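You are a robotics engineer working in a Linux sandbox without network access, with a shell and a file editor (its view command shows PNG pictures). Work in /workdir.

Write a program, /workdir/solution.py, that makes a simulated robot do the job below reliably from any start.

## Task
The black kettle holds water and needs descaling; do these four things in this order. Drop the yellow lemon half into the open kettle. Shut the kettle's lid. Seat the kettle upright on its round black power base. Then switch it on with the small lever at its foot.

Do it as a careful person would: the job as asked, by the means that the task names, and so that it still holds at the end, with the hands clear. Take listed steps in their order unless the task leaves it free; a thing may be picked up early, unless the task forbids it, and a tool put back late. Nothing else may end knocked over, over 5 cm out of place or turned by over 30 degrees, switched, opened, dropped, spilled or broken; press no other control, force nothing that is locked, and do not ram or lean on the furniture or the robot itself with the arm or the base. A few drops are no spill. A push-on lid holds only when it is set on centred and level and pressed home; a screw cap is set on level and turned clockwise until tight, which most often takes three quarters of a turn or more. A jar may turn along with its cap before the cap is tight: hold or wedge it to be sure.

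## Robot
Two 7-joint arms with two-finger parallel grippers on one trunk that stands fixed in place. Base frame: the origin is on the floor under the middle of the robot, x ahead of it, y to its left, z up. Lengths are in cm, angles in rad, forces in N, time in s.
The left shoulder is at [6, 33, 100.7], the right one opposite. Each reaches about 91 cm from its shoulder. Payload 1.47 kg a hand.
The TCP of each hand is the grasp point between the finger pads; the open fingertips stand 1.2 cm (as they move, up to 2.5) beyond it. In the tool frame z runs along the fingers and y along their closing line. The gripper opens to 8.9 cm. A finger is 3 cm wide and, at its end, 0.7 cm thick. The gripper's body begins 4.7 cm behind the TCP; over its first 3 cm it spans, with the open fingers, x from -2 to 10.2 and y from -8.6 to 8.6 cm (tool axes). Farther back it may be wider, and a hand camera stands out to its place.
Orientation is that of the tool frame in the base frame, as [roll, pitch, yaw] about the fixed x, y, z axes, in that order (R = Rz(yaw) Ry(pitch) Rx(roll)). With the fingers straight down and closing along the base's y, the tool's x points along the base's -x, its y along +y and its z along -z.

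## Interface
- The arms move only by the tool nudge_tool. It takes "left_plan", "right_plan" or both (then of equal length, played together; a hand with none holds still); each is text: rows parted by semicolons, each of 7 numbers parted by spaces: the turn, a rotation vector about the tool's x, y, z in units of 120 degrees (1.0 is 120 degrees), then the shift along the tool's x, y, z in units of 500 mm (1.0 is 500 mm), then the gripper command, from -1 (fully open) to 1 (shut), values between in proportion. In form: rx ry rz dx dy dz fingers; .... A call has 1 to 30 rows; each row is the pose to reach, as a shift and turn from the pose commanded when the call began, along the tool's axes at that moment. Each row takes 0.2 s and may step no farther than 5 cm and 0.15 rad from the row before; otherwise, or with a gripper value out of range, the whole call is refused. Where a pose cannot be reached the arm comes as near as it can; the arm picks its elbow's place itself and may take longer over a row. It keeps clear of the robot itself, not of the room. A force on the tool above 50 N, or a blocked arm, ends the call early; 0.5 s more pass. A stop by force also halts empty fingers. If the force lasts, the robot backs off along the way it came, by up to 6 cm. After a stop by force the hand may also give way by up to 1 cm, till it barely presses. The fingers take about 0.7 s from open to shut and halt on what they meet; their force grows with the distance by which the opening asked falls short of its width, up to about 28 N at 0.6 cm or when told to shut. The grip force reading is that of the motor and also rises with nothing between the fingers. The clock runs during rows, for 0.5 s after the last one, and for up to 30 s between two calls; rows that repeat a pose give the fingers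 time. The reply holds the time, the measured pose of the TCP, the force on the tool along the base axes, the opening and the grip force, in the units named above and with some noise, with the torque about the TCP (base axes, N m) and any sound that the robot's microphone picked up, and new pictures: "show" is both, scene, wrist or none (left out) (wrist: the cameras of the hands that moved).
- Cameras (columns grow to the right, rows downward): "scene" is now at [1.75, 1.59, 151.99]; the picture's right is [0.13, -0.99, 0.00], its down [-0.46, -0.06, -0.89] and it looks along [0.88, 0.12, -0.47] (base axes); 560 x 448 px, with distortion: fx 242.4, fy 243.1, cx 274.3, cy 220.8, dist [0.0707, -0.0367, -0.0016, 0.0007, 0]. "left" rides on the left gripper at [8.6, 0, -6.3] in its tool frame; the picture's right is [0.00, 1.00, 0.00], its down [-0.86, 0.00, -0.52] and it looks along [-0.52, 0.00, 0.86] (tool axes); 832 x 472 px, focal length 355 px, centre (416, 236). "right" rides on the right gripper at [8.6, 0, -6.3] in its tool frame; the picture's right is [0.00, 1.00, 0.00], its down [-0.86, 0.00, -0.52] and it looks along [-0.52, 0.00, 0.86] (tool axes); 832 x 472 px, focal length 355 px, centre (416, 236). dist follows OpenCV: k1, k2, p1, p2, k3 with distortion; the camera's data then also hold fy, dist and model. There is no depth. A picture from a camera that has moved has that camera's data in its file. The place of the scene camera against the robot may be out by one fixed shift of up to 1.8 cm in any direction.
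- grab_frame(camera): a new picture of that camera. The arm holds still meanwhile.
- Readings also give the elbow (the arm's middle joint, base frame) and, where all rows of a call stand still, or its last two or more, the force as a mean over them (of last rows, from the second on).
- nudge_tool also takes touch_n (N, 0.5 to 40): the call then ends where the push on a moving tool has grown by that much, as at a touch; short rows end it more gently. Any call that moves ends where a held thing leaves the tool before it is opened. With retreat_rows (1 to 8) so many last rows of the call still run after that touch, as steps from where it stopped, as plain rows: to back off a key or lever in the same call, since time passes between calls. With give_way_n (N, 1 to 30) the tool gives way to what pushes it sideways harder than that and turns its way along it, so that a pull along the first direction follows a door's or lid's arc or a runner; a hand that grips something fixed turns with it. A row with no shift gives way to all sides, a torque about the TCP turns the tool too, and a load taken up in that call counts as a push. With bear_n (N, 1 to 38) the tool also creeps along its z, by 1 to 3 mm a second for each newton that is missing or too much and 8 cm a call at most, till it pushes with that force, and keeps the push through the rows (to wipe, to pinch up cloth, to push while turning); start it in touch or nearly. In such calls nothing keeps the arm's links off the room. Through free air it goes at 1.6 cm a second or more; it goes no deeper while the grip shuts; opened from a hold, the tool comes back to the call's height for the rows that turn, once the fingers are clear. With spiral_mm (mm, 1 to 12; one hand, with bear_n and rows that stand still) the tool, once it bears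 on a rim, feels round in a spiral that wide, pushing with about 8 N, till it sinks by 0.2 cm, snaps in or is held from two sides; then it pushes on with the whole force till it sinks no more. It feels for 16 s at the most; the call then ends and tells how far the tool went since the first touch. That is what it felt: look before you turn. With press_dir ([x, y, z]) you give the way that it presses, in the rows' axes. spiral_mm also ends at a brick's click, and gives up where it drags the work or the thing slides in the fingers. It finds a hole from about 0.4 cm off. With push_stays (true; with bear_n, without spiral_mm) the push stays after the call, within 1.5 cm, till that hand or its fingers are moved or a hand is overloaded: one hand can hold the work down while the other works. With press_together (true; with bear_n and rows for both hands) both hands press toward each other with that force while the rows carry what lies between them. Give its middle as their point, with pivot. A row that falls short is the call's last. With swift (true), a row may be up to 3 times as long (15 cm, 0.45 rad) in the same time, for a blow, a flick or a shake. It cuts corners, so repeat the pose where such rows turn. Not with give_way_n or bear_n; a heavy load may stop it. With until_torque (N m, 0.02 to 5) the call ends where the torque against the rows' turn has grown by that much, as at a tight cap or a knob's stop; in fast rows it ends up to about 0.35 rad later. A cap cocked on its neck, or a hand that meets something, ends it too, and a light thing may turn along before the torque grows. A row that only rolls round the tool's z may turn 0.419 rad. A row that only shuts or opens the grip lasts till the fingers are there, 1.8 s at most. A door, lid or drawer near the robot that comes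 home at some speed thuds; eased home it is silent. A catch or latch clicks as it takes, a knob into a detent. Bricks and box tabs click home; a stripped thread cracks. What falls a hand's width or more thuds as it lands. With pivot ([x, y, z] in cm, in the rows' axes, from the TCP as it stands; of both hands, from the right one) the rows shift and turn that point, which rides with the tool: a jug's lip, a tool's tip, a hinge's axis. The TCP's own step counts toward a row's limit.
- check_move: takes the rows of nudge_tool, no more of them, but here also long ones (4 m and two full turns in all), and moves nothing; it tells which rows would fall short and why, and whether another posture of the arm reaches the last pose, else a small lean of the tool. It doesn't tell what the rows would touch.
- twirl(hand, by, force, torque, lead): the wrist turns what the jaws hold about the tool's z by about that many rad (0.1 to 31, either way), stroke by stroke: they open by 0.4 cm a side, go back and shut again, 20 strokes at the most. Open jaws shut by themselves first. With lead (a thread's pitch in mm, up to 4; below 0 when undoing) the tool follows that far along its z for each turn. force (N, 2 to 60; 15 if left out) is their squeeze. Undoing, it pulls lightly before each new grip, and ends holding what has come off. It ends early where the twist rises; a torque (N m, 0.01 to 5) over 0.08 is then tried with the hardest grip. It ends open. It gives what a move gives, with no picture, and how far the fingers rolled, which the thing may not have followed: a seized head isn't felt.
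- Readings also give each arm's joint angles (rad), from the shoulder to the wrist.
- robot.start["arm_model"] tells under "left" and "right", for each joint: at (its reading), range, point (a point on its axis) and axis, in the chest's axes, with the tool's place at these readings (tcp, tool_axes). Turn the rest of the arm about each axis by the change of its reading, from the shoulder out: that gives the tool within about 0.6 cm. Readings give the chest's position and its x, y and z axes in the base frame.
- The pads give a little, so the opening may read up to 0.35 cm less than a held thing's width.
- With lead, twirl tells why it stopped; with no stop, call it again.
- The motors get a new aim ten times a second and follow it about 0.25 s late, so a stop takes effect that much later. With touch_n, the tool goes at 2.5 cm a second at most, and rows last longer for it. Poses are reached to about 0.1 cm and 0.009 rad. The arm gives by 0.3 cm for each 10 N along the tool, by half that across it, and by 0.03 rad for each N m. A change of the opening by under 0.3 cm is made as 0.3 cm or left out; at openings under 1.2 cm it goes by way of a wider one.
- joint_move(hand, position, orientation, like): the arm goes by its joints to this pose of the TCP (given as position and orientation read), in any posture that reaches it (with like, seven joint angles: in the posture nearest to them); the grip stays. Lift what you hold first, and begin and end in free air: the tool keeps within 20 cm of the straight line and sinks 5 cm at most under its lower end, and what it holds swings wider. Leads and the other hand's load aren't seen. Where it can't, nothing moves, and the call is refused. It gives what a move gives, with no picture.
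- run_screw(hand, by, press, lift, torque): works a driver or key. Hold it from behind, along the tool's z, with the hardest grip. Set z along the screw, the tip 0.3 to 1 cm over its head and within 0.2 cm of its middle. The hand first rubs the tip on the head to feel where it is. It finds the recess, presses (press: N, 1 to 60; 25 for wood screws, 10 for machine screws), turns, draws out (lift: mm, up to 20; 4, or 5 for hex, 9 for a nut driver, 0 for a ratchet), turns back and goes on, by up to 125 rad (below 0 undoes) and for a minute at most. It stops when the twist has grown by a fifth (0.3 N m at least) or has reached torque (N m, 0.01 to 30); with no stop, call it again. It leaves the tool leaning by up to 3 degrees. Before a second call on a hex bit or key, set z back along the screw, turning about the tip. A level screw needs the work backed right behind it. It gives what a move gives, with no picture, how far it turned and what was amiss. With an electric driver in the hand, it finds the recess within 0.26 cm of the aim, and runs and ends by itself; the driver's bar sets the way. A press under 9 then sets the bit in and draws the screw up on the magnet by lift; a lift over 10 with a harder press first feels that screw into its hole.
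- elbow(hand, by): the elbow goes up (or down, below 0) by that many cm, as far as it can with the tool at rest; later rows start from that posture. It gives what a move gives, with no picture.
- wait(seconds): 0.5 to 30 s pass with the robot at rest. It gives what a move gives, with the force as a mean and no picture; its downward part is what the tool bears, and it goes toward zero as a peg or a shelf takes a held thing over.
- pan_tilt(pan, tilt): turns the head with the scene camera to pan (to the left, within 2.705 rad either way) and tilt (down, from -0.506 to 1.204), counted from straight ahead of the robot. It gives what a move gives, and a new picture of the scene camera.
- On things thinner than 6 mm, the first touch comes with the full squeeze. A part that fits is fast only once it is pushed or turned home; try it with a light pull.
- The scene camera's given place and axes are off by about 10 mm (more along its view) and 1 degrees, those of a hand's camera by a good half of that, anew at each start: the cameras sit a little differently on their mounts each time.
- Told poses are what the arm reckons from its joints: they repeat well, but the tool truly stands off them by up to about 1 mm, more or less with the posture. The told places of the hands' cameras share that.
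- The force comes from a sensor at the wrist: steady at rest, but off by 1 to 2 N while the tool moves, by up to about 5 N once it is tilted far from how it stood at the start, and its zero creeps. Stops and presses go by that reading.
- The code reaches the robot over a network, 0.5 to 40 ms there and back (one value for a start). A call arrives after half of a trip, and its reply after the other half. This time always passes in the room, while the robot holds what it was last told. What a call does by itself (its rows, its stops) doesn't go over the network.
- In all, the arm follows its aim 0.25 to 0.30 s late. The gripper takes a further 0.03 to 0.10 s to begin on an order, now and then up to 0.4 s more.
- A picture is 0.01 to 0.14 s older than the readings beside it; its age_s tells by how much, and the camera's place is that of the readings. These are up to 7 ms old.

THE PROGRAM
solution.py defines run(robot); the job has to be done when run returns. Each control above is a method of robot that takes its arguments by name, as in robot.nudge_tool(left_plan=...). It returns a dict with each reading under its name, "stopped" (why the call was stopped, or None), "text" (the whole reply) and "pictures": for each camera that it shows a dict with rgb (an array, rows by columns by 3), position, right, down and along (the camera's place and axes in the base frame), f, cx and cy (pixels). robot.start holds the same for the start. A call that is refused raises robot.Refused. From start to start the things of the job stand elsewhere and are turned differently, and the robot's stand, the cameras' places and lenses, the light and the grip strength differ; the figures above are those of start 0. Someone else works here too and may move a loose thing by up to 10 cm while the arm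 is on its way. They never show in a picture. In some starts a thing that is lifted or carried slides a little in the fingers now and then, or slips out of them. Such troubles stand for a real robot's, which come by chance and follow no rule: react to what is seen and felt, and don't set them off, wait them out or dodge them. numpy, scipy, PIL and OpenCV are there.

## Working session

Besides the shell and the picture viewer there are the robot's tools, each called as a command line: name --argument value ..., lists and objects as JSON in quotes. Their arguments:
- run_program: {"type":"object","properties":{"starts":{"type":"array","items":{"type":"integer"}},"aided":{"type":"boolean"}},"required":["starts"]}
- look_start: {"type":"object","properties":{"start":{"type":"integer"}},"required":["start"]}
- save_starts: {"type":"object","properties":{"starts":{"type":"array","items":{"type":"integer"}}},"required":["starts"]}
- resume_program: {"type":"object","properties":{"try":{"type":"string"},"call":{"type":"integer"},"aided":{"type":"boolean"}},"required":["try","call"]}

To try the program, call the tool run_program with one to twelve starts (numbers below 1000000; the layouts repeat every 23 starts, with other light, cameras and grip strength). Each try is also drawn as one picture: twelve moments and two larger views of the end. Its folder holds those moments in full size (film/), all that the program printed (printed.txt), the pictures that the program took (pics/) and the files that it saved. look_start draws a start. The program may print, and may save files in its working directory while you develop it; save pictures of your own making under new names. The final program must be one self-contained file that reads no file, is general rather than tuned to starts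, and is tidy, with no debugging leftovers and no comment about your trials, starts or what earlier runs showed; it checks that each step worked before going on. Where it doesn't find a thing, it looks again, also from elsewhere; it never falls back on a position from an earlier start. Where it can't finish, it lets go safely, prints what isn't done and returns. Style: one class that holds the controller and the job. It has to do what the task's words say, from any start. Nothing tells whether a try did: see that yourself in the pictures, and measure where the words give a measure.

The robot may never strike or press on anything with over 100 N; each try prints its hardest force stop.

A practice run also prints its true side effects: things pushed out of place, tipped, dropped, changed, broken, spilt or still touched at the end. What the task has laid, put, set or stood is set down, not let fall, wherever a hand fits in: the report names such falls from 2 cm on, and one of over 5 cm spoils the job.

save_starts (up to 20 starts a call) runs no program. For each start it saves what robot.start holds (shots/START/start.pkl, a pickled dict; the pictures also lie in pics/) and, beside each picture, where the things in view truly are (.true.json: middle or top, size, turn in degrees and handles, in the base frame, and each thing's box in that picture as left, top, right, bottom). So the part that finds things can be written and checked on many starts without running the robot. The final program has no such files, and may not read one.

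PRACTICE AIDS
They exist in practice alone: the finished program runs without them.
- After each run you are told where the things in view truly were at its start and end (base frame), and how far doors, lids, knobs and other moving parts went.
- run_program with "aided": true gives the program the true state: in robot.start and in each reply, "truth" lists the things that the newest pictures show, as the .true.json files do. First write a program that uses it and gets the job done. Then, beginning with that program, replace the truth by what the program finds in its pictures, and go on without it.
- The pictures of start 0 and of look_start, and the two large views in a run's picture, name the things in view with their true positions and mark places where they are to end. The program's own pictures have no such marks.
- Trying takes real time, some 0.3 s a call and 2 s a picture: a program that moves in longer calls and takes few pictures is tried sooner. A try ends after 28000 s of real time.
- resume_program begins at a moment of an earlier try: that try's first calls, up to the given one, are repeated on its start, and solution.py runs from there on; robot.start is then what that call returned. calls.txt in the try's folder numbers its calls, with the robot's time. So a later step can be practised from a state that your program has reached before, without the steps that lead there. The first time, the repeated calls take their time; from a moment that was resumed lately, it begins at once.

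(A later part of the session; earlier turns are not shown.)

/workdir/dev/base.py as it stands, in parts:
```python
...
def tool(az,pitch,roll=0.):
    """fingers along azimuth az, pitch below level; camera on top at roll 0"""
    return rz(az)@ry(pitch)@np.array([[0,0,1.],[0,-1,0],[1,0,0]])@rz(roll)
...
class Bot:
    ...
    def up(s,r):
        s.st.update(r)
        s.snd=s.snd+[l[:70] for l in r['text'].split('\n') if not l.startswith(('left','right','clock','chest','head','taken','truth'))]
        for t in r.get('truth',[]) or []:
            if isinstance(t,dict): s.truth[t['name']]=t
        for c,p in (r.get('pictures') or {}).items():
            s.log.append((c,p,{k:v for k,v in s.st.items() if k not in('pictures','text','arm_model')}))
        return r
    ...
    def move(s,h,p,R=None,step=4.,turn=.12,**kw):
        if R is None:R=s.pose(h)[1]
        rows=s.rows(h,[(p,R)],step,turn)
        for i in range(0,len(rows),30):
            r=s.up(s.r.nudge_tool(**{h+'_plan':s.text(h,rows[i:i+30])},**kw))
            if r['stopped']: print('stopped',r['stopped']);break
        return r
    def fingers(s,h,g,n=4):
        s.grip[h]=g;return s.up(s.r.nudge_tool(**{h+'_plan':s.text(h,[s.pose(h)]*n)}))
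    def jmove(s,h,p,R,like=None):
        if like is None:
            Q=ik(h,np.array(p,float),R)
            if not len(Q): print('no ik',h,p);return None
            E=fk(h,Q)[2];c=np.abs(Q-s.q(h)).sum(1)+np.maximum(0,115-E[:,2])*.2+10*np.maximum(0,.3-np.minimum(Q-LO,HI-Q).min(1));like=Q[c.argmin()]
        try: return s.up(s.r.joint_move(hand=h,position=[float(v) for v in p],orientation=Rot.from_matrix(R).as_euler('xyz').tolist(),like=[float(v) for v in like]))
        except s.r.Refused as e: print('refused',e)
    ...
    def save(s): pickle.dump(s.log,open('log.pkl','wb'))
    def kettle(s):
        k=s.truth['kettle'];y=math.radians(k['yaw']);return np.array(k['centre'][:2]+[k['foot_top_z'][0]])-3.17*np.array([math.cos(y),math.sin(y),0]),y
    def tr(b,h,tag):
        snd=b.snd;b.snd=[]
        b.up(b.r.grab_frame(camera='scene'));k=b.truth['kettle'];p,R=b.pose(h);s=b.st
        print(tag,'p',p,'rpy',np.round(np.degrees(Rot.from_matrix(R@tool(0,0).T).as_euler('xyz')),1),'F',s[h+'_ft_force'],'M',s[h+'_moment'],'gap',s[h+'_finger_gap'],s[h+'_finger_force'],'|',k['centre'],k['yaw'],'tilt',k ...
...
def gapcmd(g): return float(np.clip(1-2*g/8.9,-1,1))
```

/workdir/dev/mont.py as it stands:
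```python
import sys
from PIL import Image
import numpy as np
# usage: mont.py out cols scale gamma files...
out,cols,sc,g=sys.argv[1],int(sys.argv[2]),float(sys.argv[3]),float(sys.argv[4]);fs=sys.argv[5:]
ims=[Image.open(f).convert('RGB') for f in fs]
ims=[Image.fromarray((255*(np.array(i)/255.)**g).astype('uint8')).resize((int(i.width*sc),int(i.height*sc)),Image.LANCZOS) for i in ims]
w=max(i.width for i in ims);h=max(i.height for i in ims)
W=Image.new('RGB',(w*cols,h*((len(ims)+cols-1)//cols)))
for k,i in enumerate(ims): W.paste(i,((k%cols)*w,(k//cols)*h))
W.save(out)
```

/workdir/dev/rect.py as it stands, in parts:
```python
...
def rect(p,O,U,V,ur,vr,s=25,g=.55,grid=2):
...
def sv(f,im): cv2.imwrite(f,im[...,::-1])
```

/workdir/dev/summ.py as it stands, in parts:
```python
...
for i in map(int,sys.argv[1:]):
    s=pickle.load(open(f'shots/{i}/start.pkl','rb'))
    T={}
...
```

```bash
cd /workdir; d=$(ls -d runs/* | tail -1); echo $d; cut -c1-260 $d/printed.txt | head -28
```

```text
runs/005_start2
b30 in p [ 58.36  -3.01 102.95] rpy [30.1  0.2 -3.7] F [-1.4, 0.3, 1.5] M [0.01, 0.21, -0.05] gap 7.49 0.1 | [58.5, 6.4, 100.8] -94.0 tilt 0 foot 91.0 lid -0.0 []
  grip p [ 58.34  -3.06 102.92] rpy [28.4  0.1 -4. ] F [-1.3, 1.0, 1.2] M [-0.9, 0.22, -0.06] gap 4.45 22.2 | [58.5, 6.1, 100.8] -94.0 tilt 1 foot 90.9 lid -0.0 []
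  lift6 p [ 58.41  -3.22 108.96] rpy [31.3  0.2 -4.1] F [-1.5, 0.3, -12.4] M [-1.49, 0.26, -0.04] gap 4.48 23.0 | [58.6, 6.1, 107.3] -94.0 tilt 3 foot 96.9 lid -0.0 []
  again p [ 58.4   -2.94 108.88] rpy [29.7 -1.5 -4. ] F [-1.8, 0.1, -12.4] M [-1.45, 0.15, 0.03] gap 4.6 23.2 | [58.1, 6.3, 106.7] -91.0 tilt 0 foot 96.8 lid -0.0 []
  back p [ 49.37  -2.35 103.04] rpy [30.1  1.  -4.1] F [-1.3, 0.1, 1.1] M [0.0, 0.16, -0.02] gap 7.52 0.2 | [58.4, 6.2, 100.8] -95.0 tilt 0 foot 91.0 lid -0.0 []
b20 in p [ 58.06  -3.12 102.91] rpy [20.  -0.1 -5.2] F [-1.7, 0.3, 1.1] M [0.01, 0.17, -0.03] gap 6.54 0.0 | [58.4, 6.2, 100.8] -95.0 tilt 0 foot 91.0 lid -0.0 []
  grip p [ 58.03  -3.11 102.89] rpy [18.9 -0.1 -5. ] F [-1.5, 0.4, 1.9] M [-0.72, 0.27, -0.03] gap 3.65 22.3 | [58.4, 6.1, 100.8] -95.0 tilt 0 foot 91.0 lid -0.0 []
  lift6 p [ 58.05  -3.37 109.05] rpy [21.3  0.1 -5. ] F [-1.5, 0.1, -12.8] M [-1.42, 0.2, -0.01] gap 4.22 22.8 | [58.4, 5.6, 106.0] -95.0 tilt 4 foot 95.5 lid -0.0 []
  again p [ 58.09  -3.21 108.97] rpy [19.9 -1.2 -5. ] F [-1.5, 0.1, -12.5] M [-1.31, 0.19, 0.03] gap 4.37 22.8 | [58.2, 5.6, 105.4] -93.0 tilt 7 foot 94.3 lid -0.0 []
  back p [ 49.06  -2.32 102.52] rpy [20.   0.3 -4.8] F [-1.3, 0.4, 1.3] M [0.01, 0.18, -0.06] gap 6.54 0.1 | [58.3, 6.0, 100.8] -94.0 tilt 0 foot 91.0 lid -0.0 []
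b0 in p [ 58.14  -3.28 103.05] rpy [-0.1 -0.1 -4.4] F [-1.8, 0.3, 1.3] M [0.01, 0.19, -0.03] gap 5.02 0.1 | [58.3, 6.0, 100.8] -94.0 tilt 0 foot 91.0 lid -0.0 []
  grip p [ 58.17  -3.31 103.04] rpy [-1.1 -0.2 -4.3] F [-2.0, 2.4, 1.7] M [-0.49, 0.21, -0.03] gap 2.36 23.1 | [58.3, 5.9, 100.8] -94.0 tilt 0 foot 91.0 lid -0.0 []
  lift6 p [ 58.18  -3.53 109.03] rpy [ 0.5  0.1 -4.2] F [-1.6, 0.2, -12.5] M [-1.19, 0.17, -0.01] gap 3.57 22.9 | [58.1, 4.4, 103.7] -94.0 tilt 17 foot 91.1 lid -0.0 []
  again p [ 58.16  -3.55 108.89] rpy [ 0.1 -0.6 -3.7] F [-1.4, 0.5, -10.9] M [-0.92, 0.18, -0.06] gap 3.53 22.5 | [58.5, 4.3, 103.4] -95.0 tilt 17 foot 90.5 lid -0.0 []
  back p [ 49.01  -2.6  101.89] rpy [ 0.2  0.1 -4.2] F [-1.6, 0.4, 1.3] M [0.01, 0.18, -0.05] gap 5.02 0.0 | [58.3, 5.7, 100.8] -94.0 tilt 0 foot 91.0 lid -0.0 []
b25p25 in p [ 58.08  -3.71 102.83] rpy [24.7 24.8 -4.1] F [-1.1, 0.4, 1.1] M [-0.03, 0.08, -0.05] gap 6.99 0.1 | [58.3, 5.7, 100.8] -94.0 tilt 0 foot 91.0 lid -0.0 []
  grip p [ 58.1   -3.81 102.77] rpy [23.  25.2 -5. ] F [-2.3, -0.8, 1.2] M [-0.88, 0.37, -0.01] gap 3.99 21.7 | [58.2, 5.4, 100.9] -93.0 tilt 1 foot 90.9 lid -0.0 []
  lift6 p [ 58.03  -3.74 108.77] rpy [26.6 24.8 -3.3] F [-1.0, 0.5, -12.8] M [-1.53, 0.08, -0.07] gap 4.1 22.6 | [58.3, 5.5, 107.1] -94.0 tilt 3 foot 96.7 lid -0.0 []
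  again p [ 58.18  -3.79 108.66] rpy [24.3 24.2 -4.3] F [-1.3, 0.6, -13.0] M [-1.52, 0.09, -0.07] gap 4.22 23.2 | [58.4, 5.4, 106.3] -94.0 tilt 1 foot 96.3 lid -0.0 []
  back p [ 49.95  -3.15 106.58] rpy [25.  25.1 -4. ] F [-1.3, 0.2, 1.1] M [-0.02, 0.05, -0.03] gap 6.99 0.1 | [58.5, 5.6, 100.8] -95.0 tilt 0 foot 91.0 lid -0.0 []
stopped stopped in row 4 (right hand): the force on the tool changed by as much as was asked; the commanded pose now lies on the row's line, as far along as the tool got
b10p45 in p [ 57.05  -3.78 103.54] rpy [10.4 45.2 -4.5] F [-1.0, 0.2, 0.6] M [-0.02, -0.04, -0.02] gap 5.47 0.1 | [58.6, 5.6, 100.8] -95.0 tilt 0 foot 91.0 lid -0.0 ['stopped in row 4 (right hand): the force on the tool changed by as muc']
  grip p [ 57.01  -3.72 103.58] rpy [ 8.4 45.4 -6.2] F [-1.5, 0.6, 0.5] M [-0.88, 0.14, -0.04] gap 2.93 22.7 | [58.6, 5.3, 100.8] -95.0 tilt 1 foot 90.9 lid -0.0 []
  lift6 p [ 57.93  -3.89 108.74] rpy [ 9.9 45.  -4.9] F [-1.6, 0.4, -7.8] M [-0.74, 0.28, -0.11] gap 2.89 22.9 | [61.8, 3.7, 102.7] -101.0 tilt 12 foot 90.6 lid -0.0 []
stopped stopped in row 5 (right hand): the held thing left the tool; the commanded pose is now the measured one
  again p [ 57.94  -3.73 108.7 ] rpy [10.2 45.  -4.8] F [-0.6, 0.1, 0.8] M [-0.01, 0.01, -0.02] gap 0.0 17.7 | [62.6, -0.6, 100.8] -93.0 tilt 0 foot 91.0 lid -0.0 ['stopped in row 5 (right hand): the held thing left the tool; the comma']
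  back p [ 51.69  -3.19 108.99] rpy [10.  45.1 -5.1] F [-0.5, 0.2, 0.4] M [-0.02, -0.02, -0.03] gap 5.47 0.0 | [63.6, 2.4, 100.8] -95.0 tilt 0 foot 91.0 lid -0.0 []
b25az+25 in p [ 63.23  -6.79 102.94] rpy [24.9  0.1 20.2] F [-1.7, 0.1, 1.4] M [-0.09, 0.2, -0.11] gap 6.99 0.0 | [63.6, 2.4, 100.8] -95.0 tilt 0 foot 91.0 lid -0.0 []
```

```bash
cd /workdir; cat > /tmp/t.py <<'E'
exec(open('dev/rect.py').read())
ims=[]
for i in range(12):
    s=pickle.load(open(f'shots/{i}/start.pkl','rb'))
    a=rect(s['pictures']['scene'],np.array([0,0,91.]),[0,-1,0],[1,0,0],(-80,50),(20,140),s=3.2,g=.6,grid=20)
    cv2.putText(a,str(i),(20,40),0,1,(255,0,255),2);ims.append(a)
sv('/tmp/m0.png',np.vstack([np.hstack(ims[k:k+4]) for k in(0,4,8)]))
E
python3 /tmp/t.py
```

```text
(no output)
```

View /tmp/m0.png

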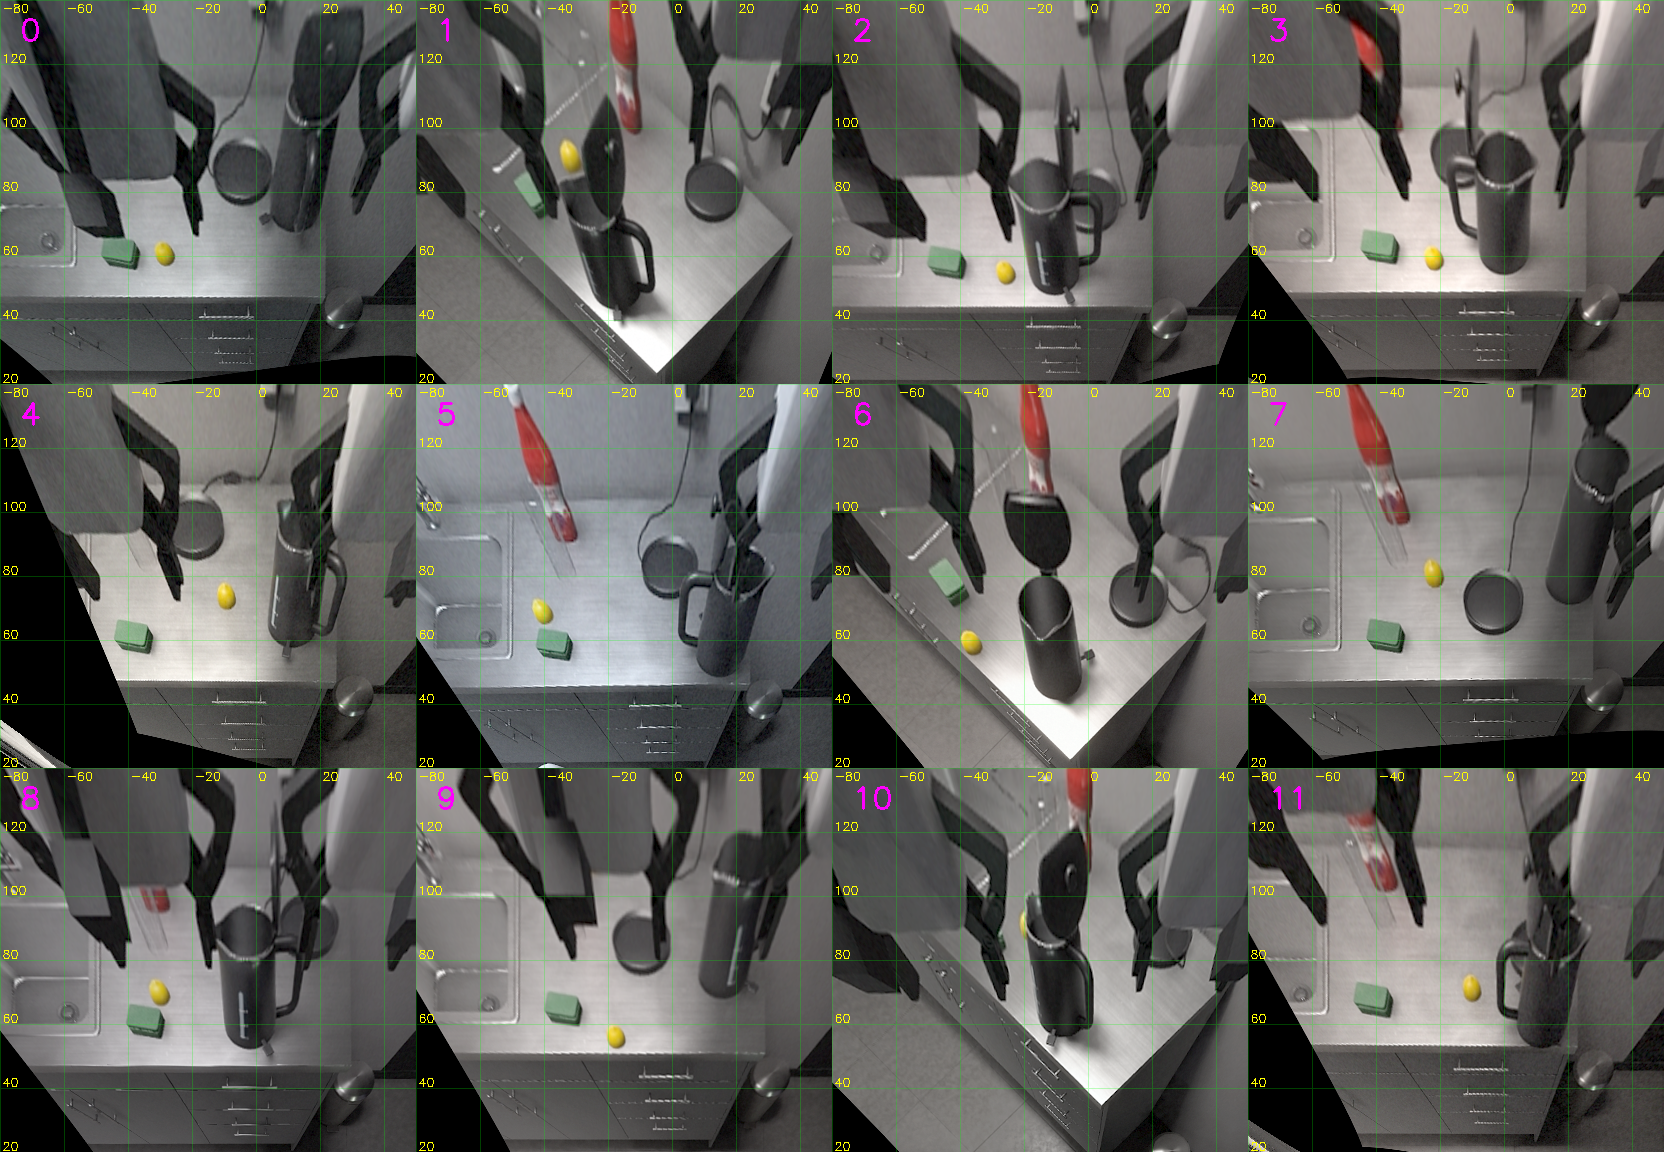

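```bash
cd /workdir; cat > dev/e5.py <<'E'
def run(robot):
    b=Bot(robot);Z=np.array([0,0,1.])
    K,y=b.kettle();U=np.array([np.cos(y),np.sin(y),0]);V=np.cross(Z,U)
    b.jmove('right',[30,-45,135],tool(0,.6))
    h='left';L=np.array(b.truth['lemon half']['centre']);L[2]=93.3
    R=tool(-.1,.7);b.jmove(h,L-R[:,2]*8+Z*20,R);b.move(h,L-R[:,2]*8);b.up(robot.grab_frame(camera=h))
    b.move(h,L,step=1.5,touch_n=8);b.tr(h,'at lemon');b.up(robot.grab_frame(camera=h));b.fingers(h,gapcmd(4.8),5);b.tr(h,'grip');print(b.truth['lemon half'])
    b.move(h,L+Z*28);b.tr(h,'lift');b.up(robot.grab_frame(camera=h));print(b.truth['lemon half'])
    R=tool(-.7,.7);b.move(h,K+Z*27-U*2,R);b.move(h,K+Z*23.5-U*1,R,touch_n=8);b.tr(h,'over');b.up(robot.grab_frame(camera=h))
    b.fingers(h,gapcmd(7.5),5);b.tr(h,'drop');b.up(robot.grab_frame(camera=h));print(b.truth['lemon half'])
    b.move(h,K+Z*33-U*8,tool(-.7,.9));b.up(robot.grab_frame(camera=h));print(b.truth['lemon half'])
    b.jmove(h,[40,40,125],tool(-.6,.2))
    h='right';b.fingers(h,1)
    R=tool(y+np.pi-.3,.5)
    def lid(a,d,n):
        a=np.radians(a);return K+U*(6.25-d*np.cos(a)+n*np.sin(a))+Z*(19.9+d*np.sin(a)+n*np.cos(a))+V*3.2
    tip=R[:,2]*2.4
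    b.jmove(h,lid(82,9,7)-tip,R);b.tr(h,'pre')
    for a in(72,62,52,42,32,22,12):
        b.move(h,lid(a,9,.9)-tip,step=1.5);b.tr(h,'lid %d'%a);b.move(h,lid(a,9,3)-tip,step=1.5);b.up(robot.wait(seconds=2));b.tr(h,'   free')
        if b.truth['kettle lid']['now']<2:break
    b.move(h,K+U*22+Z*30);b.fingers(h,gapcmd(8))
    b.up(robot.grab_frame(camera='left'))
    K,y=b.kettle();U=np.array([np.cos(y),np.sin(y),0])
    R=tool(y+np.pi/2,.1,.6);G=K+U*12.55+Z*12+R[:,2]*.7
    b.move(h,G-R[:,2]*8+Z*18,R);b.move(h,G-R[:,2]*8,R);b.move(h,G,step=2,touch_n=6);b.fingers(h,1,6);b.tr(h,'grip')
    b.move(h,G+Z*6,R,step=1);b.tr(h,'lift6')
    B=np.array(b.truth['kettle base']['top']);d=B-K
    b.move(h,G+d+Z*4,R,step=2);b.move(h,G+d+Z*2.5,R,step=2);b.tr(h,'over');b.up(robot.grab_frame(camera='left'));b.up(robot.grab_frame(camera=h))
    for k in(1,.5,0,-.4,-.8):
        b.move(h,G+d+Z*k,R,step=.5);b.tr(h,'down %.1f'%k)
        if b.st[h+'_ft_force'][2]>-2:break
    b.fingers(h,gapcmd(8),6);b.move(h,G+d-R[:,2]*10,step=2);b.tr(h,'back');print(b.truth);b.up(robot.grab_frame(camera='left'))
    b.move(h,G+d-R[:,2]*16+Z*5);b.fingers(h,1)
    s=b.truth['kettle switch'];S=np.array(s['handles'][0]);R=tool(.5,.7);tip=R[:,2]*2.4-R[:,0]*1.3
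    b.move(h,S+Z*6-tip-[3,0,0],R);b.up(robot.grab_frame(camera=h))
    for k in(2,1,.5,0,-.4,-.8,-1.2,-1.6):
        b.move(h,S+Z*k-tip,R,step=1);b.tr(h,'sw %.1f'%k);print('      ',b.truth['kettle switch']['now'])
        if b.st[h+'_ft_force'][2]>12:break
    b.move(h,S+Z*6-tip-[3,0,0],R);b.up(robot.grab_frame(camera=h));b.up(robot.grab_frame(camera='left'));b.up(robot.wait(seconds=10));b.tr(h,'end');print(b.truth)
    b.up(robot.grab_frame(camera='left'))
    b.save()
E
cat dev/base.py dev/e5.py > solution.py
```

```text
(no output)
```

run_program --starts '[2]' --aided true

```text
start 2: the program crashed; ended at 61 s after 40 calls; force stops 0; side effects: kettle is still touched; picture: runs/006_start2/film.png
truly, at the start (base frame, cm): lemon half middle [57.4, 25.4, 93.0], turned 171.0 degrees; kettle middle [58.5, 7.2, 100.8], turned -94.0 degrees; kettle lid middle [58.4, 5.1, 116.6], turned to 81.8 degrees (shut 0.0, open 82.0); kettle base top [79.2, -0.8, 92.7], turned 92.0 degrees; kettle switch middle [48.7, 5.6, 93.2], turned to 0.0 degrees (shut 0.0, open 14.0)
truly, at the end (base frame, cm): kettle middle [58.5, 6.9, 107.3], turned -93.0 degrees; kettle lid middle [58.6, 9.0, 117.5], turned to -0.0 degrees (shut 0.0, open 82.0); kettle base top [79.2, -0.8, 92.7], turned 92.0 degrees; kettle switch middle [48.7, 5.6, 99.5], turned to 0.0 degrees (shut 0.0, open 14.0); kettle base middle [79.2, -0.8, 92.1], turned -178.0 degrees; top sink unit drawer middle [72.5, 12.1, 78.7], slid to 0.0 (shut 0.0, open 47.5); kettle base cord middle [93.1, -6.1, 97.1]; sponge middle [59.8, 43.0, 92.6]
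truly, parts that move: kettle lid turns from 0 (shut) to 82 (open) degrees: 81.8 at the start, -0 to 81.8 on the way, -0 at the end; kettle switch turns from 0 (shut) to 14 (open) degrees: 0 at the start, 0 to 0 on the way, 0 at the end; top sink unit drawer slides from 0 (shut) to 475 (open) mm: 0 at the start, 0 to 0 on the way, 0 at the end; second sink unit drawer slides from 0 (shut) to 475 (open) mm: 0 at the start, 0 to 0 on the way, 0 at the end
0.02] gap 8.89 0.1 | [58.5, 7.2, 100.8] -94.0 tilt 0 foot 91.0 lid 81.8 []
grip p [57.46 25.35 93.57] rpy [ 0.  39.9 -5.7] F [-0.9, -1.1, 3.9] M [0.0, -0.11, 0.05] gap 5.28 12.9 | [58.5, 7.2, 100.8] -94.0 tilt 0 foot 91.0 lid 81.8 []
{'name': 'lemon half', 'centre': [57.4, 25.3, 93.1], 'size': [5.8, 5.5, 4.1], 'yaw': 171.0, 'tilt': 0, 'foot_top_z': [91.0, 95.1]}
lift p [ 57.42  25.41 120.96] rpy [-0.2 40.3 -5.8] F [0.1, 0.1, -0.9] M [-0.02, -0.04, 0.01] gap 5.28 12.7 | [58.5, 7.2, 100.8] -94.0 tilt 0 foot 91.0 lid 81.8 []
{'name': 'lemon half', 'centre': [57.4, 25.4, 120.5], 'size': [5.8, 5.5, 4.1], 'yaw': 171.0, 'tilt': 0, 'foot_top_z': [118.4, 122.5]}
over p [ 58.71  11.45 114.42] rpy [ -0.1  39.9 -40. ] F [-0.1, -0.2, -0.5] M [0.0, 0.01, 0.08] gap 5.28 12.8 | [58.5, 7.2, 100.8] -94.0 tilt 0 foot 91.0 lid 81.8 []
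drop p [ 58.73  11.47 114.47] rpy [ -0.1  39.9 -39.9] F [-0.2, 0.1, 0.1] M [-0.03, 0.01, 0.06] gap 7.49 0.1 | [58.5, 7.2, 100.8] -94.0 tilt 0 foot 91.0 lid 81.8 ['heard: thud']
{'name': 'lemon half', 'centre': [62.8, 9.1, 94.7], 'size': [5.8, 5.5, 4.1], 'yaw': 98.0, 'tilt': 4, 'foot_top_z': [92.4, 96.9]}
{'name': 'lemon half', 'centre': [62.8, 9.1, 94.7], 'size': [5.8, 5.5, 4.1], 'yaw': 98.0, 'tilt': 5, 'foot_top_z': [92.3, 97.0]}
pre p [ 60.3   -3.72 121.99] rpy [-0.3 28.5 68.7] F [-1.2, 0.0, 0.8] M [-0.1, -0.05, -0.15] gap 0.0 18.1 | [58.5, 7.2, 100.8] -94.0 tilt 0 foot 91.0 lid 81.8 []
lid 72 p [ 60.86   3.88 120.81] rpy [-0.2 28.6 68.8] F [-1.1, -0.3, 0.7] M [-0.08, -0.05, -0.13] gap 0.0 17.9 | [58.5, 7.2, 100.8] -94.0 tilt 0 foot 91.0 lid -0.0 ['heard: click']
   free p [ 60.73   1.84 121.53] rpy [-0.3 28.6 68.7] F [-0.5, -0.3, 1.1] M [-0.11, 0.01, -0.06] gap 0.0 18.1 | [58.5, 7.2, 100.8] -94.0 tilt 0 foot 91.0 lid -0.0 []
grip p [ 58.49  -2.16 102.93] rpy [32.5  5.9 -4. ] F [-1.3, -0.7, 1.2] M [-1.08, 0.2, -0.05] gap 4.9 22.9 | [58.4, 7.1, 100.8] -94.0 tilt 0 foot 91.0 lid -0.0 []
lift6 p [ 58.55  -2.4  108.78] rpy [36.2  5.6 -3.8] F [-1.3, 0.2, -13.4] M [-1.63, 0.14, -0.07] gap 4.9 22.1 | [58.5, 6.9, 107.3] -93.0 tilt 4 foot 96.7 lid -0.0 []
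Traceback (most recent call last):
  File "solution.py", line 127, in run
    B=np.array(b.truth['kettle base']['top']);d=B-K
               ~~~~~~~~~~~~~~~~~~~~~~^^^^^^^
KeyError: 'top'
```

```bash
cd /workdir; d=$(ls -d runs/* | tail -1); echo $d; cut -c1-260 $d/printed.txt | head -34;  ls $d/pics | grep -v json | grep -v scene | tr '\n' ' '
```

```text
runs/006_start2
at lemon p [57.42 25.4  93.29] rpy [ 0.1 40.1 -5.7] F [-0.3, 0.2, 0.0] M [-0.02, -0.02, 0.02] gap 8.89 0.1 | [58.5, 7.2, 100.8] -94.0 tilt 0 foot 91.0 lid 81.8 []
grip p [57.46 25.35 93.57] rpy [ 0.  39.9 -5.7] F [-0.9, -1.1, 3.9] M [0.0, -0.11, 0.05] gap 5.28 12.9 | [58.5, 7.2, 100.8] -94.0 tilt 0 foot 91.0 lid 81.8 []
{'name': 'lemon half', 'centre': [57.4, 25.3, 93.1], 'size': [5.8, 5.5, 4.1], 'yaw': 171.0, 'tilt': 0, 'foot_top_z': [91.0, 95.1]}
lift p [ 57.42  25.41 120.96] rpy [-0.2 40.3 -5.8] F [0.1, 0.1, -0.9] M [-0.02, -0.04, 0.01] gap 5.28 12.7 | [58.5, 7.2, 100.8] -94.0 tilt 0 foot 91.0 lid 81.8 []
{'name': 'lemon half', 'centre': [57.4, 25.4, 120.5], 'size': [5.8, 5.5, 4.1], 'yaw': 171.0, 'tilt': 0, 'foot_top_z': [118.4, 122.5]}
over p [ 58.71  11.45 114.42] rpy [ -0.1  39.9 -40. ] F [-0.1, -0.2, -0.5] M [0.0, 0.01, 0.08] gap 5.28 12.8 | [58.5, 7.2, 100.8] -94.0 tilt 0 foot 91.0 lid 81.8 []
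drop p [ 58.73  11.47 114.47] rpy [ -0.1  39.9 -39.9] F [-0.2, 0.1, 0.1] M [-0.03, 0.01, 0.06] gap 7.49 0.1 | [58.5, 7.2, 100.8] -94.0 tilt 0 foot 91.0 lid 81.8 ['heard: thud']
{'name': 'lemon half', 'centre': [62.8, 9.1, 94.7], 'size': [5.8, 5.5, 4.1], 'yaw': 98.0, 'tilt': 4, 'foot_top_z': [92.4, 96.9]}
{'name': 'lemon half', 'centre': [62.8, 9.1, 94.7], 'size': [5.8, 5.5, 4.1], 'yaw': 98.0, 'tilt': 5, 'foot_top_z': [92.3, 97.0]}
pre p [ 60.3   -3.72 121.99] rpy [-0.3 28.5 68.7] F [-1.2, 0.0, 0.8] M [-0.1, -0.05, -0.15] gap 0.0 18.1 | [58.5, 7.2, 100.8] -94.0 tilt 0 foot 91.0 lid 81.8 []
lid 72 p [ 60.86   3.88 120.81] rpy [-0.2 28.6 68.8] F [-1.1, -0.3, 0.7] M [-0.08, -0.05, -0.13] gap 0.0 17.9 | [58.5, 7.2, 100.8] -94.0 tilt 0 foot 91.0 lid -0.0 ['heard: click']
   free p [ 60.73   1.84 121.53] rpy [-0.3 28.6 68.7] F [-0.5, -0.3, 1.1] M [-0.11, 0.01, -0.06] gap 0.0 18.1 | [58.5, 7.2, 100.8] -94.0 tilt 0 foot 91.0 lid -0.0 []
grip p [ 58.49  -2.16 102.93] rpy [32.5  5.9 -4. ] F [-1.3, -0.7, 1.2] M [-1.08, 0.2, -0.05] gap 4.9 22.9 | [58.4, 7.1, 100.8] -94.0 tilt 0 foot 91.0 lid -0.0 []
lift6 p [ 58.55  -2.4  108.78] rpy [36.2  5.6 -3.8] F [-1.3, 0.2, -13.4] M [-1.63, 0.14, -0.07] gap 4.9 22.1 | [58.5, 6.9, 107.3] -93.0 tilt 4 foot 96.7 lid -0.0 []
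Traceback (most recent call last):
  File "solution.py", line 127, in run
    B=np.array(b.truth['kettle base']['top']);d=B-K
               ~~~~~~~~~~~~~~~~~~~~~~^^^^^^^
KeyError: 'top'
000_left.png 000_right.png 006_left.png 009_left.png 014_left.png 018_left.png 021_left.png 023_left.png 037_left.png 
```

```bash
cd /workdir; tail -4 runs/006_start2/calls.txt; sed -i "s/if isinstance(t,dict): s.truth\[t\['name'\]\]=t/s.truth.setdefault(t['name'],{}).update(t)/" dev/base.py
cat > dev/e6.py <<'E'
def run(robot):
    b=Bot(robot);Z=np.array([0,0,1.]);h='right';b.grip[h]=1
    b.up(robot.grab_frame(camera='scene'))
    K=np.array([58.62,10.26,91]);y=np.radians(-94);U=np.array([np.cos(y),np.sin(y),0])
    R=tool(y+np.pi/2,.1,.6);G=K+U*12.55+Z*12+R[:,2]*.7
    B=np.array([79.2,-.8,92.7]);d=B-K
    b.move(h,G+d+Z*4,R,step=2);b.move(h,G+d+Z*2.5,R,step=2);b.tr(h,'over');b.up(robot.grab_frame(camera='left'));b.up(robot.grab_frame(camera=h))
    for k in(1,.5,0,-.4,-.8,-1.2):
        b.move(h,G+d+Z*k,R,step=.5);b.tr(h,'down %.1f'%k)
        if b.st[h+'_ft_force'][2]>-2:break
    b.fingers(h,gapcmd(8),6);b.move(h,G+d-R[:,2]*10,step=2);b.tr(h,'back');print(b.truth);b.up(robot.grab_frame(camera='left'))
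    b.move(h,G+d-R[:,2]*16+Z*5);b.fingers(h,1)
    s=b.truth['kettle switch'];S=np.array(s['handles'][0]);R=tool(.5,.7);tip=R[:,2]*2.4-R[:,0]*1.3
    b.move(h,S+Z*6-tip-[3,0,0],R);b.up(robot.grab_frame(camera=h))
    for k in(2,1,.5,0,-.4,-.8,-1.2,-1.6):
        b.move(h,S+Z*k-tip,R,step=1);b.tr(h,'sw %.1f'%k);print('      ',b.truth['kettle switch']['now'])
        if b.st[h+'_ft_force'][2]>12:break
    b.move(h,S+Z*6-tip-[3,0,0],R);b.up(robot.grab_frame(camera=h));b.up(robot.grab_frame(camera='left'));b.up(robot.wait(seconds=30));b.tr(h,'end');print(b.truth)
    b.up(robot.grab_frame(camera='left'))
    b.save()
E
cat dev/base.py dev/e6.py > solution.py
```

```text
37 58.5 s nudge_tool
38 58.5 s grab_frame
39 60.7 s nudge_tool
40 60.7 s grab_frame
```

resume_program --try "006_start2" --call 39 --aided true

```text
start 2: the program ran to its end; ended at 124 s after 48 calls; force stops 0; side effects: none; picture: runs/007_start2/film.png
truly, at the start (base frame, cm): lemon half middle [57.4, 25.4, 93.0], turned 171.0 degrees; kettle middle [58.5, 7.2, 100.8], turned -94.0 degrees; kettle lid middle [58.4, 5.1, 116.6], turned to 81.8 degrees (shut 0.0, open 82.0); kettle base top [79.2, -0.8, 92.7], turned 92.0 degrees; kettle switch middle [48.7, 5.6, 93.2], turned to 0.0 degrees (shut 0.0, open 14.0)
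truly, at the end (base frame, cm): kettle middle [78.9, -4.1, 102.4], turned -94.0 degrees; kettle lid middle [79.1, -1.3, 112.5], turned to -0.0 degrees (shut 0.0, open 82.0); kettle switch middle [69.2, -5.8, 93.9], turned to 14.0 degrees (shut 0.0, open 14.0); kettle base middle [79.2, -0.8, 92.1], turned -178.0 degrees; kettle base cord middle [93.1, -6.1, 97.1]; top sink unit drawer middle [72.5, 12.1, 78.7], slid to 0.0 (shut 0.0, open 47.5); sponge middle [59.8, 43.0, 92.6]; kettle base plug middle [108.7, -0.2, 108.0], turned -90.0 degrees; second sink unit drawer middle [72.5, 12.1, 64.1], slid to 0.0 (shut 0.0, open 47.5)
truly, parts that move: kettle lid turns from 0 (shut) to 82 (open) degrees: 81.8 at the start, -0 to 81.8 on the way, -0 at the end; kettle switch turns from 0 (shut) to 14 (open) degrees: 0 at the start, 0 to 14 on the way, 14 at the end; top sink unit drawer slides from 0 (shut) to 475 (open) mm: 0 at the start, 0 to 0 on the way, 0 at the end; second sink unit drawer slides from 0 (shut) to 475 (open) mm: 0 at the start, 0 to 0 on the way, 0 at the end
[-0.07, -0.02, -0.07] gap 0.0 18.1 | [78.9, -4.1, 102.4] -94.0 tilt 0 foot 92.6 lid -0.0 []
       14.0
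sw -1.2 p [67.72 -6.53 96.69] rpy [-0.3 39.9 28.4] F [-0.6, 0.0, 2.6] M [-0.08, -0.06, -0.09] gap 0.0 17.1 | [78.9, -4.1, 102.4] -94.0 tilt 0 foot 92.6 lid -0.0 []
       14.0
sw -1.6 p [67.72 -6.55 96.66] rpy [ 0.4 39.7 28.8] F [-2.3, -1.1, 9.8] M [-0.04, -0.07, -0.05] gap 0.0 16.8 | [78.9, -4.1, 102.4] -94.0 tilt 0 foot 92.6 lid -0.0 []
       14.0
end p [ 64.78  -6.36 103.15] rpy [-0.1 40.5 28.6] F [-1.0, 0.1, 0.6] M [-0.05, -0.04, -0.08] gap 0.0 17.9 | [78.9, -4.1, 102.4] -94.0 tilt 0 foot 92.6 lid -0.0 []
{'lemon half': {'name': 'lemon half', 'centre': [82.4, -0.7, 99.2], 'size': [5.8, 5.5, 4.1], 'yaw': 136.0, 'tilt': 2, 'foot_top_z': [97.0, 101.4]}, 'kettle': {'name': 'kettle', 'centre': [78.9, -4.1, 102.4], 'size': [21.9, 15.6, 19.6], 'yaw': -94.0, 'tilt': 0, 'foot_top_z': [92.6, 112.2], 'handles': [[78.2, -13.4, 103.9]]}, 'kettle lid': {'name': 'kettle lid', 'centre': [79.1, -1.3, 112.5], 'handles': [[79.2, 0.3, 114.8]], 'moves': 'turns', 'axis': [1.0, -0.07, 0.0], 'pivot': [78.7, -7.1, 112.5], 'now': -0.0, 'shut_open': [0.0, 82.0]}, 'kettle base': {'name': 'kettle base', 'top': [79.2, -0.8, 92.7], 'size': [17.9, 17.9, 2.3], 'yaw': -178.0, 'centre': [79.2, -0.8, 92.1], 'tilt': 0, 'foot_top_z': [91.0, 93.3]}, 'kettle switch': {'name': 'kettle switch', 'centre': [69.2, -5.8, 93.9], 'handles': [[68.7, -6.0, 94.1]], 'moves': 'turns', 'axis': [0.44, -0.9, 0.0], 'pivot': [72.6, -4.1, 94.8], 'now': 14.0, 'shut_open': [0.0, 14.0]}, 'top sink unit drawer': {'name': 'top sink unit drawer', 'centre': [72.5, 12.1, 78.7], 'handles': [[48.0, 12.1, 80.5]], 'moves': 'slides', 'axis': [-1.0, 0.0, 0.0], 'now': 0.0, 'shut_open': [0.0, 47.5]}, 'kettle base cord': {'name': 'kettle base cord', 'centre': [93.1, -6.1, 97.1], 'corners': [[79.4, -11.7, 92.1], [107.6, -0.2, 105.0], [107.5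, -0.1, 104.3], [78.9, -10.0, 91.7]], 'top_z': 105.0}, 'sponge': {'name': 'sponge', 'centre': [59.8, 43.0, 92.6], 'corners': [[62.0, 38.0, 91.3], [63.5, 46.9, 91.3], [57.6, 47.9, 92.7], [56.1, 39.1, 93.9]], 'top_z': 94.2}, 'kettle base plug': {'name': 'kettle base plug', 'centre': [108.7, -0.2, 108.0], 'size': [3.6, 4.0, 4.3], 'yaw': -90.0, 'tilt': 90, 'foot_top_z': [106.0, 110.0]}, 'second sink unit drawer': {'name': 'second sink unit drawer', 'centre': [72.5, 12.1, 64.1], 'handles': [[48.0, 12.1, 65.9]], 'moves': 'slides', 'axis': [-1.0, 0.0, 0.0], 'now': 0.0, 'shut_open': [0.0, 47.5]}}
```

```bash
cd /workdir; d=$(ls -d runs/* | tail -1); echo $d; cut -c1-230 $d/printed.txt | head -20;  ls $d/pics | grep -v json | grep -v scene | tr '\n' ' '
```

```text
runs/007_start2
over p [ 79.04 -13.4  107.18] rpy [34.1  5.6 -4.2] F [-1.1, 0.2, -12.7] M [-1.55, 0.2, -0.05] gap 4.9 22.5 | [78.9, -4.1, 105.3] -93.0 tilt 2 foot 95.1 lid -0.0 []
down 1.0 p [ 78.98 -13.32 105.64] rpy [34.6  5.9 -3.6] F [-1.7, 0.3, -13.1] M [-1.59, 0.17, -0.04] gap 4.9 22.0 | [78.8, -4.0, 103.8] -93.0 tilt 2 foot 93.5 lid -0.0 []
down 0.5 p [ 79.05 -13.35 105.17] rpy [34.4  6.  -4.2] F [-1.4, 0.4, -13.1] M [-1.58, 0.19, -0.05] gap 4.9 22.8 | [79.0, -4.1, 103.3] -94.0 tilt 2 foot 93.1 lid -0.0 []
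down 0.0 p [ 79.02 -13.36 104.54] rpy [34.2  5.5 -3.8] F [-0.9, 0.3, -13.1] M [-1.59, 0.18, -0.05] gap 4.9 22.7 | [78.9, -4.1, 102.6] -93.0 tilt 2 foot 92.5 lid -0.0 []
down -0.4 p [ 79.02 -13.44 104.39] rpy [34.6  5.6 -3.8] F [-1.4, -0.2, -11.4] M [-1.55, 0.17, -0.06] gap 4.9 22.6 | [78.9, -4.1, 102.6] -93.0 tilt 2 foot 92.3 lid -0.0 []
down -0.8 p [ 79.03 -13.42 104.35] rpy [35.   5.5 -4. ] F [-1.5, -2.3, -3.2] M [-1.35, 0.2, -0.03] gap 4.9 22.8 | [78.9, -4.1, 102.6] -93.0 tilt 3 foot 92.3 lid -0.0 []
down -1.2 p [ 79.05 -13.5  104.28] rpy [35.3  5.1 -4.3] F [-2.0, -3.3, 4.6] M [-1.05, 0.26, -0.04] gap 4.86 22.1 | [78.8, -4.2, 102.6] -93.0 tilt 3 foot 92.2 lid -0.0 []
back p [ 69.   -12.28 104.47] rpy [33.9  5.7 -4.1] F [-1.1, 0.3, 1.4] M [0.0, 0.18, -0.05] gap 8.06 0.1 | [78.9, -4.1, 102.4] -94.0 tilt 0 foot 92.6 lid -0.0 []
{'lemon half': {'name': 'lemon half', 'centre': [82.4, -0.7, 99.2], 'size': [5.8, 5.5, 4.1], 'yaw': 136.0, 'tilt': 2, 'foot_top_z': [97.0, 101.4]}, 'kettle': {'name': 'kettle', 'centre': [78.9, -4.1, 102.4], 'size': [21.9, 15.6, 1
sw 2.0 p [67.65 -6.51 99.65] rpy [-0.2 40.1 28.6] F [-1.0, -0.2, 1.0] M [-0.05, -0.01, -0.05] gap 0.0 17.4 | [78.9, -4.1, 102.4] -94.0 tilt 0 foot 92.6 lid -0.0 []
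       0.0
sw 1.0 p [67.79 -6.52 98.79] rpy [-0.2 40.  28.6] F [-1.0, 0.0, 1.0] M [-0.06, 0.0, -0.06] gap 0.0 18.4 | [78.9, -4.1, 102.4] -94.0 tilt 0 foot 92.6 lid -0.0 []
       0.0
sw 0.5 p [67.75 -6.41 98.22] rpy [ 0.6 40.4 29. ] F [-1.0, 0.3, 0.7] M [-0.07, -0.04, -0.09] gap 0.0 17.9 | [78.9, -4.1, 102.4] -94.0 tilt 0 foot 92.6 lid -0.0 []
       0.0
sw 0.0 p [67.66 -6.47 97.79] rpy [-0.2 40.  28.6] F [-1.3, -0.3, 1.5] M [-0.04, -0.04, -0.06] gap 0.0 16.3 | [78.9, -4.1, 102.4] -94.0 tilt 0 foot 92.6 lid -0.0 []
       0.4
sw -0.4 p [67.77 -6.45 97.29] rpy [-0.2 40.  28.6] F [-1.0, -0.2, 0.7] M [-0.02, -0.04, -0.04] gap 0.0 17.9 | [78.9, -4.1, 102.4] -94.0 tilt 0 foot 92.6 lid -0.0 ['heard: click']
       14.0
sw -0.8 p [67.72 -6.52 96.96] rpy [-0.  40.5 28.5] F [-1.0, 0.1, 0.9] M [-0.07, -0.02, -0.07] gap 0.0 18.1 | [78.9, -4.1, 102.4] -94.0 tilt 0 foot 92.6 lid -0.0 []
055_left.png 056_right.png 073_left.png 078_right.png 096_right.png 097_left.png 101_left.png 
```

```bash
cd /workdir; d=runs/007_start2/pics; e=runs/006_start2/pics; python3 dev/mont.py /tmp/m0.png 2 1 0.7 $e/009_left.png $e/018_left.png $e/023_left.png $d/055_left.png $d/078_right.png $d/096_right.png
```

```text
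(no output)
```

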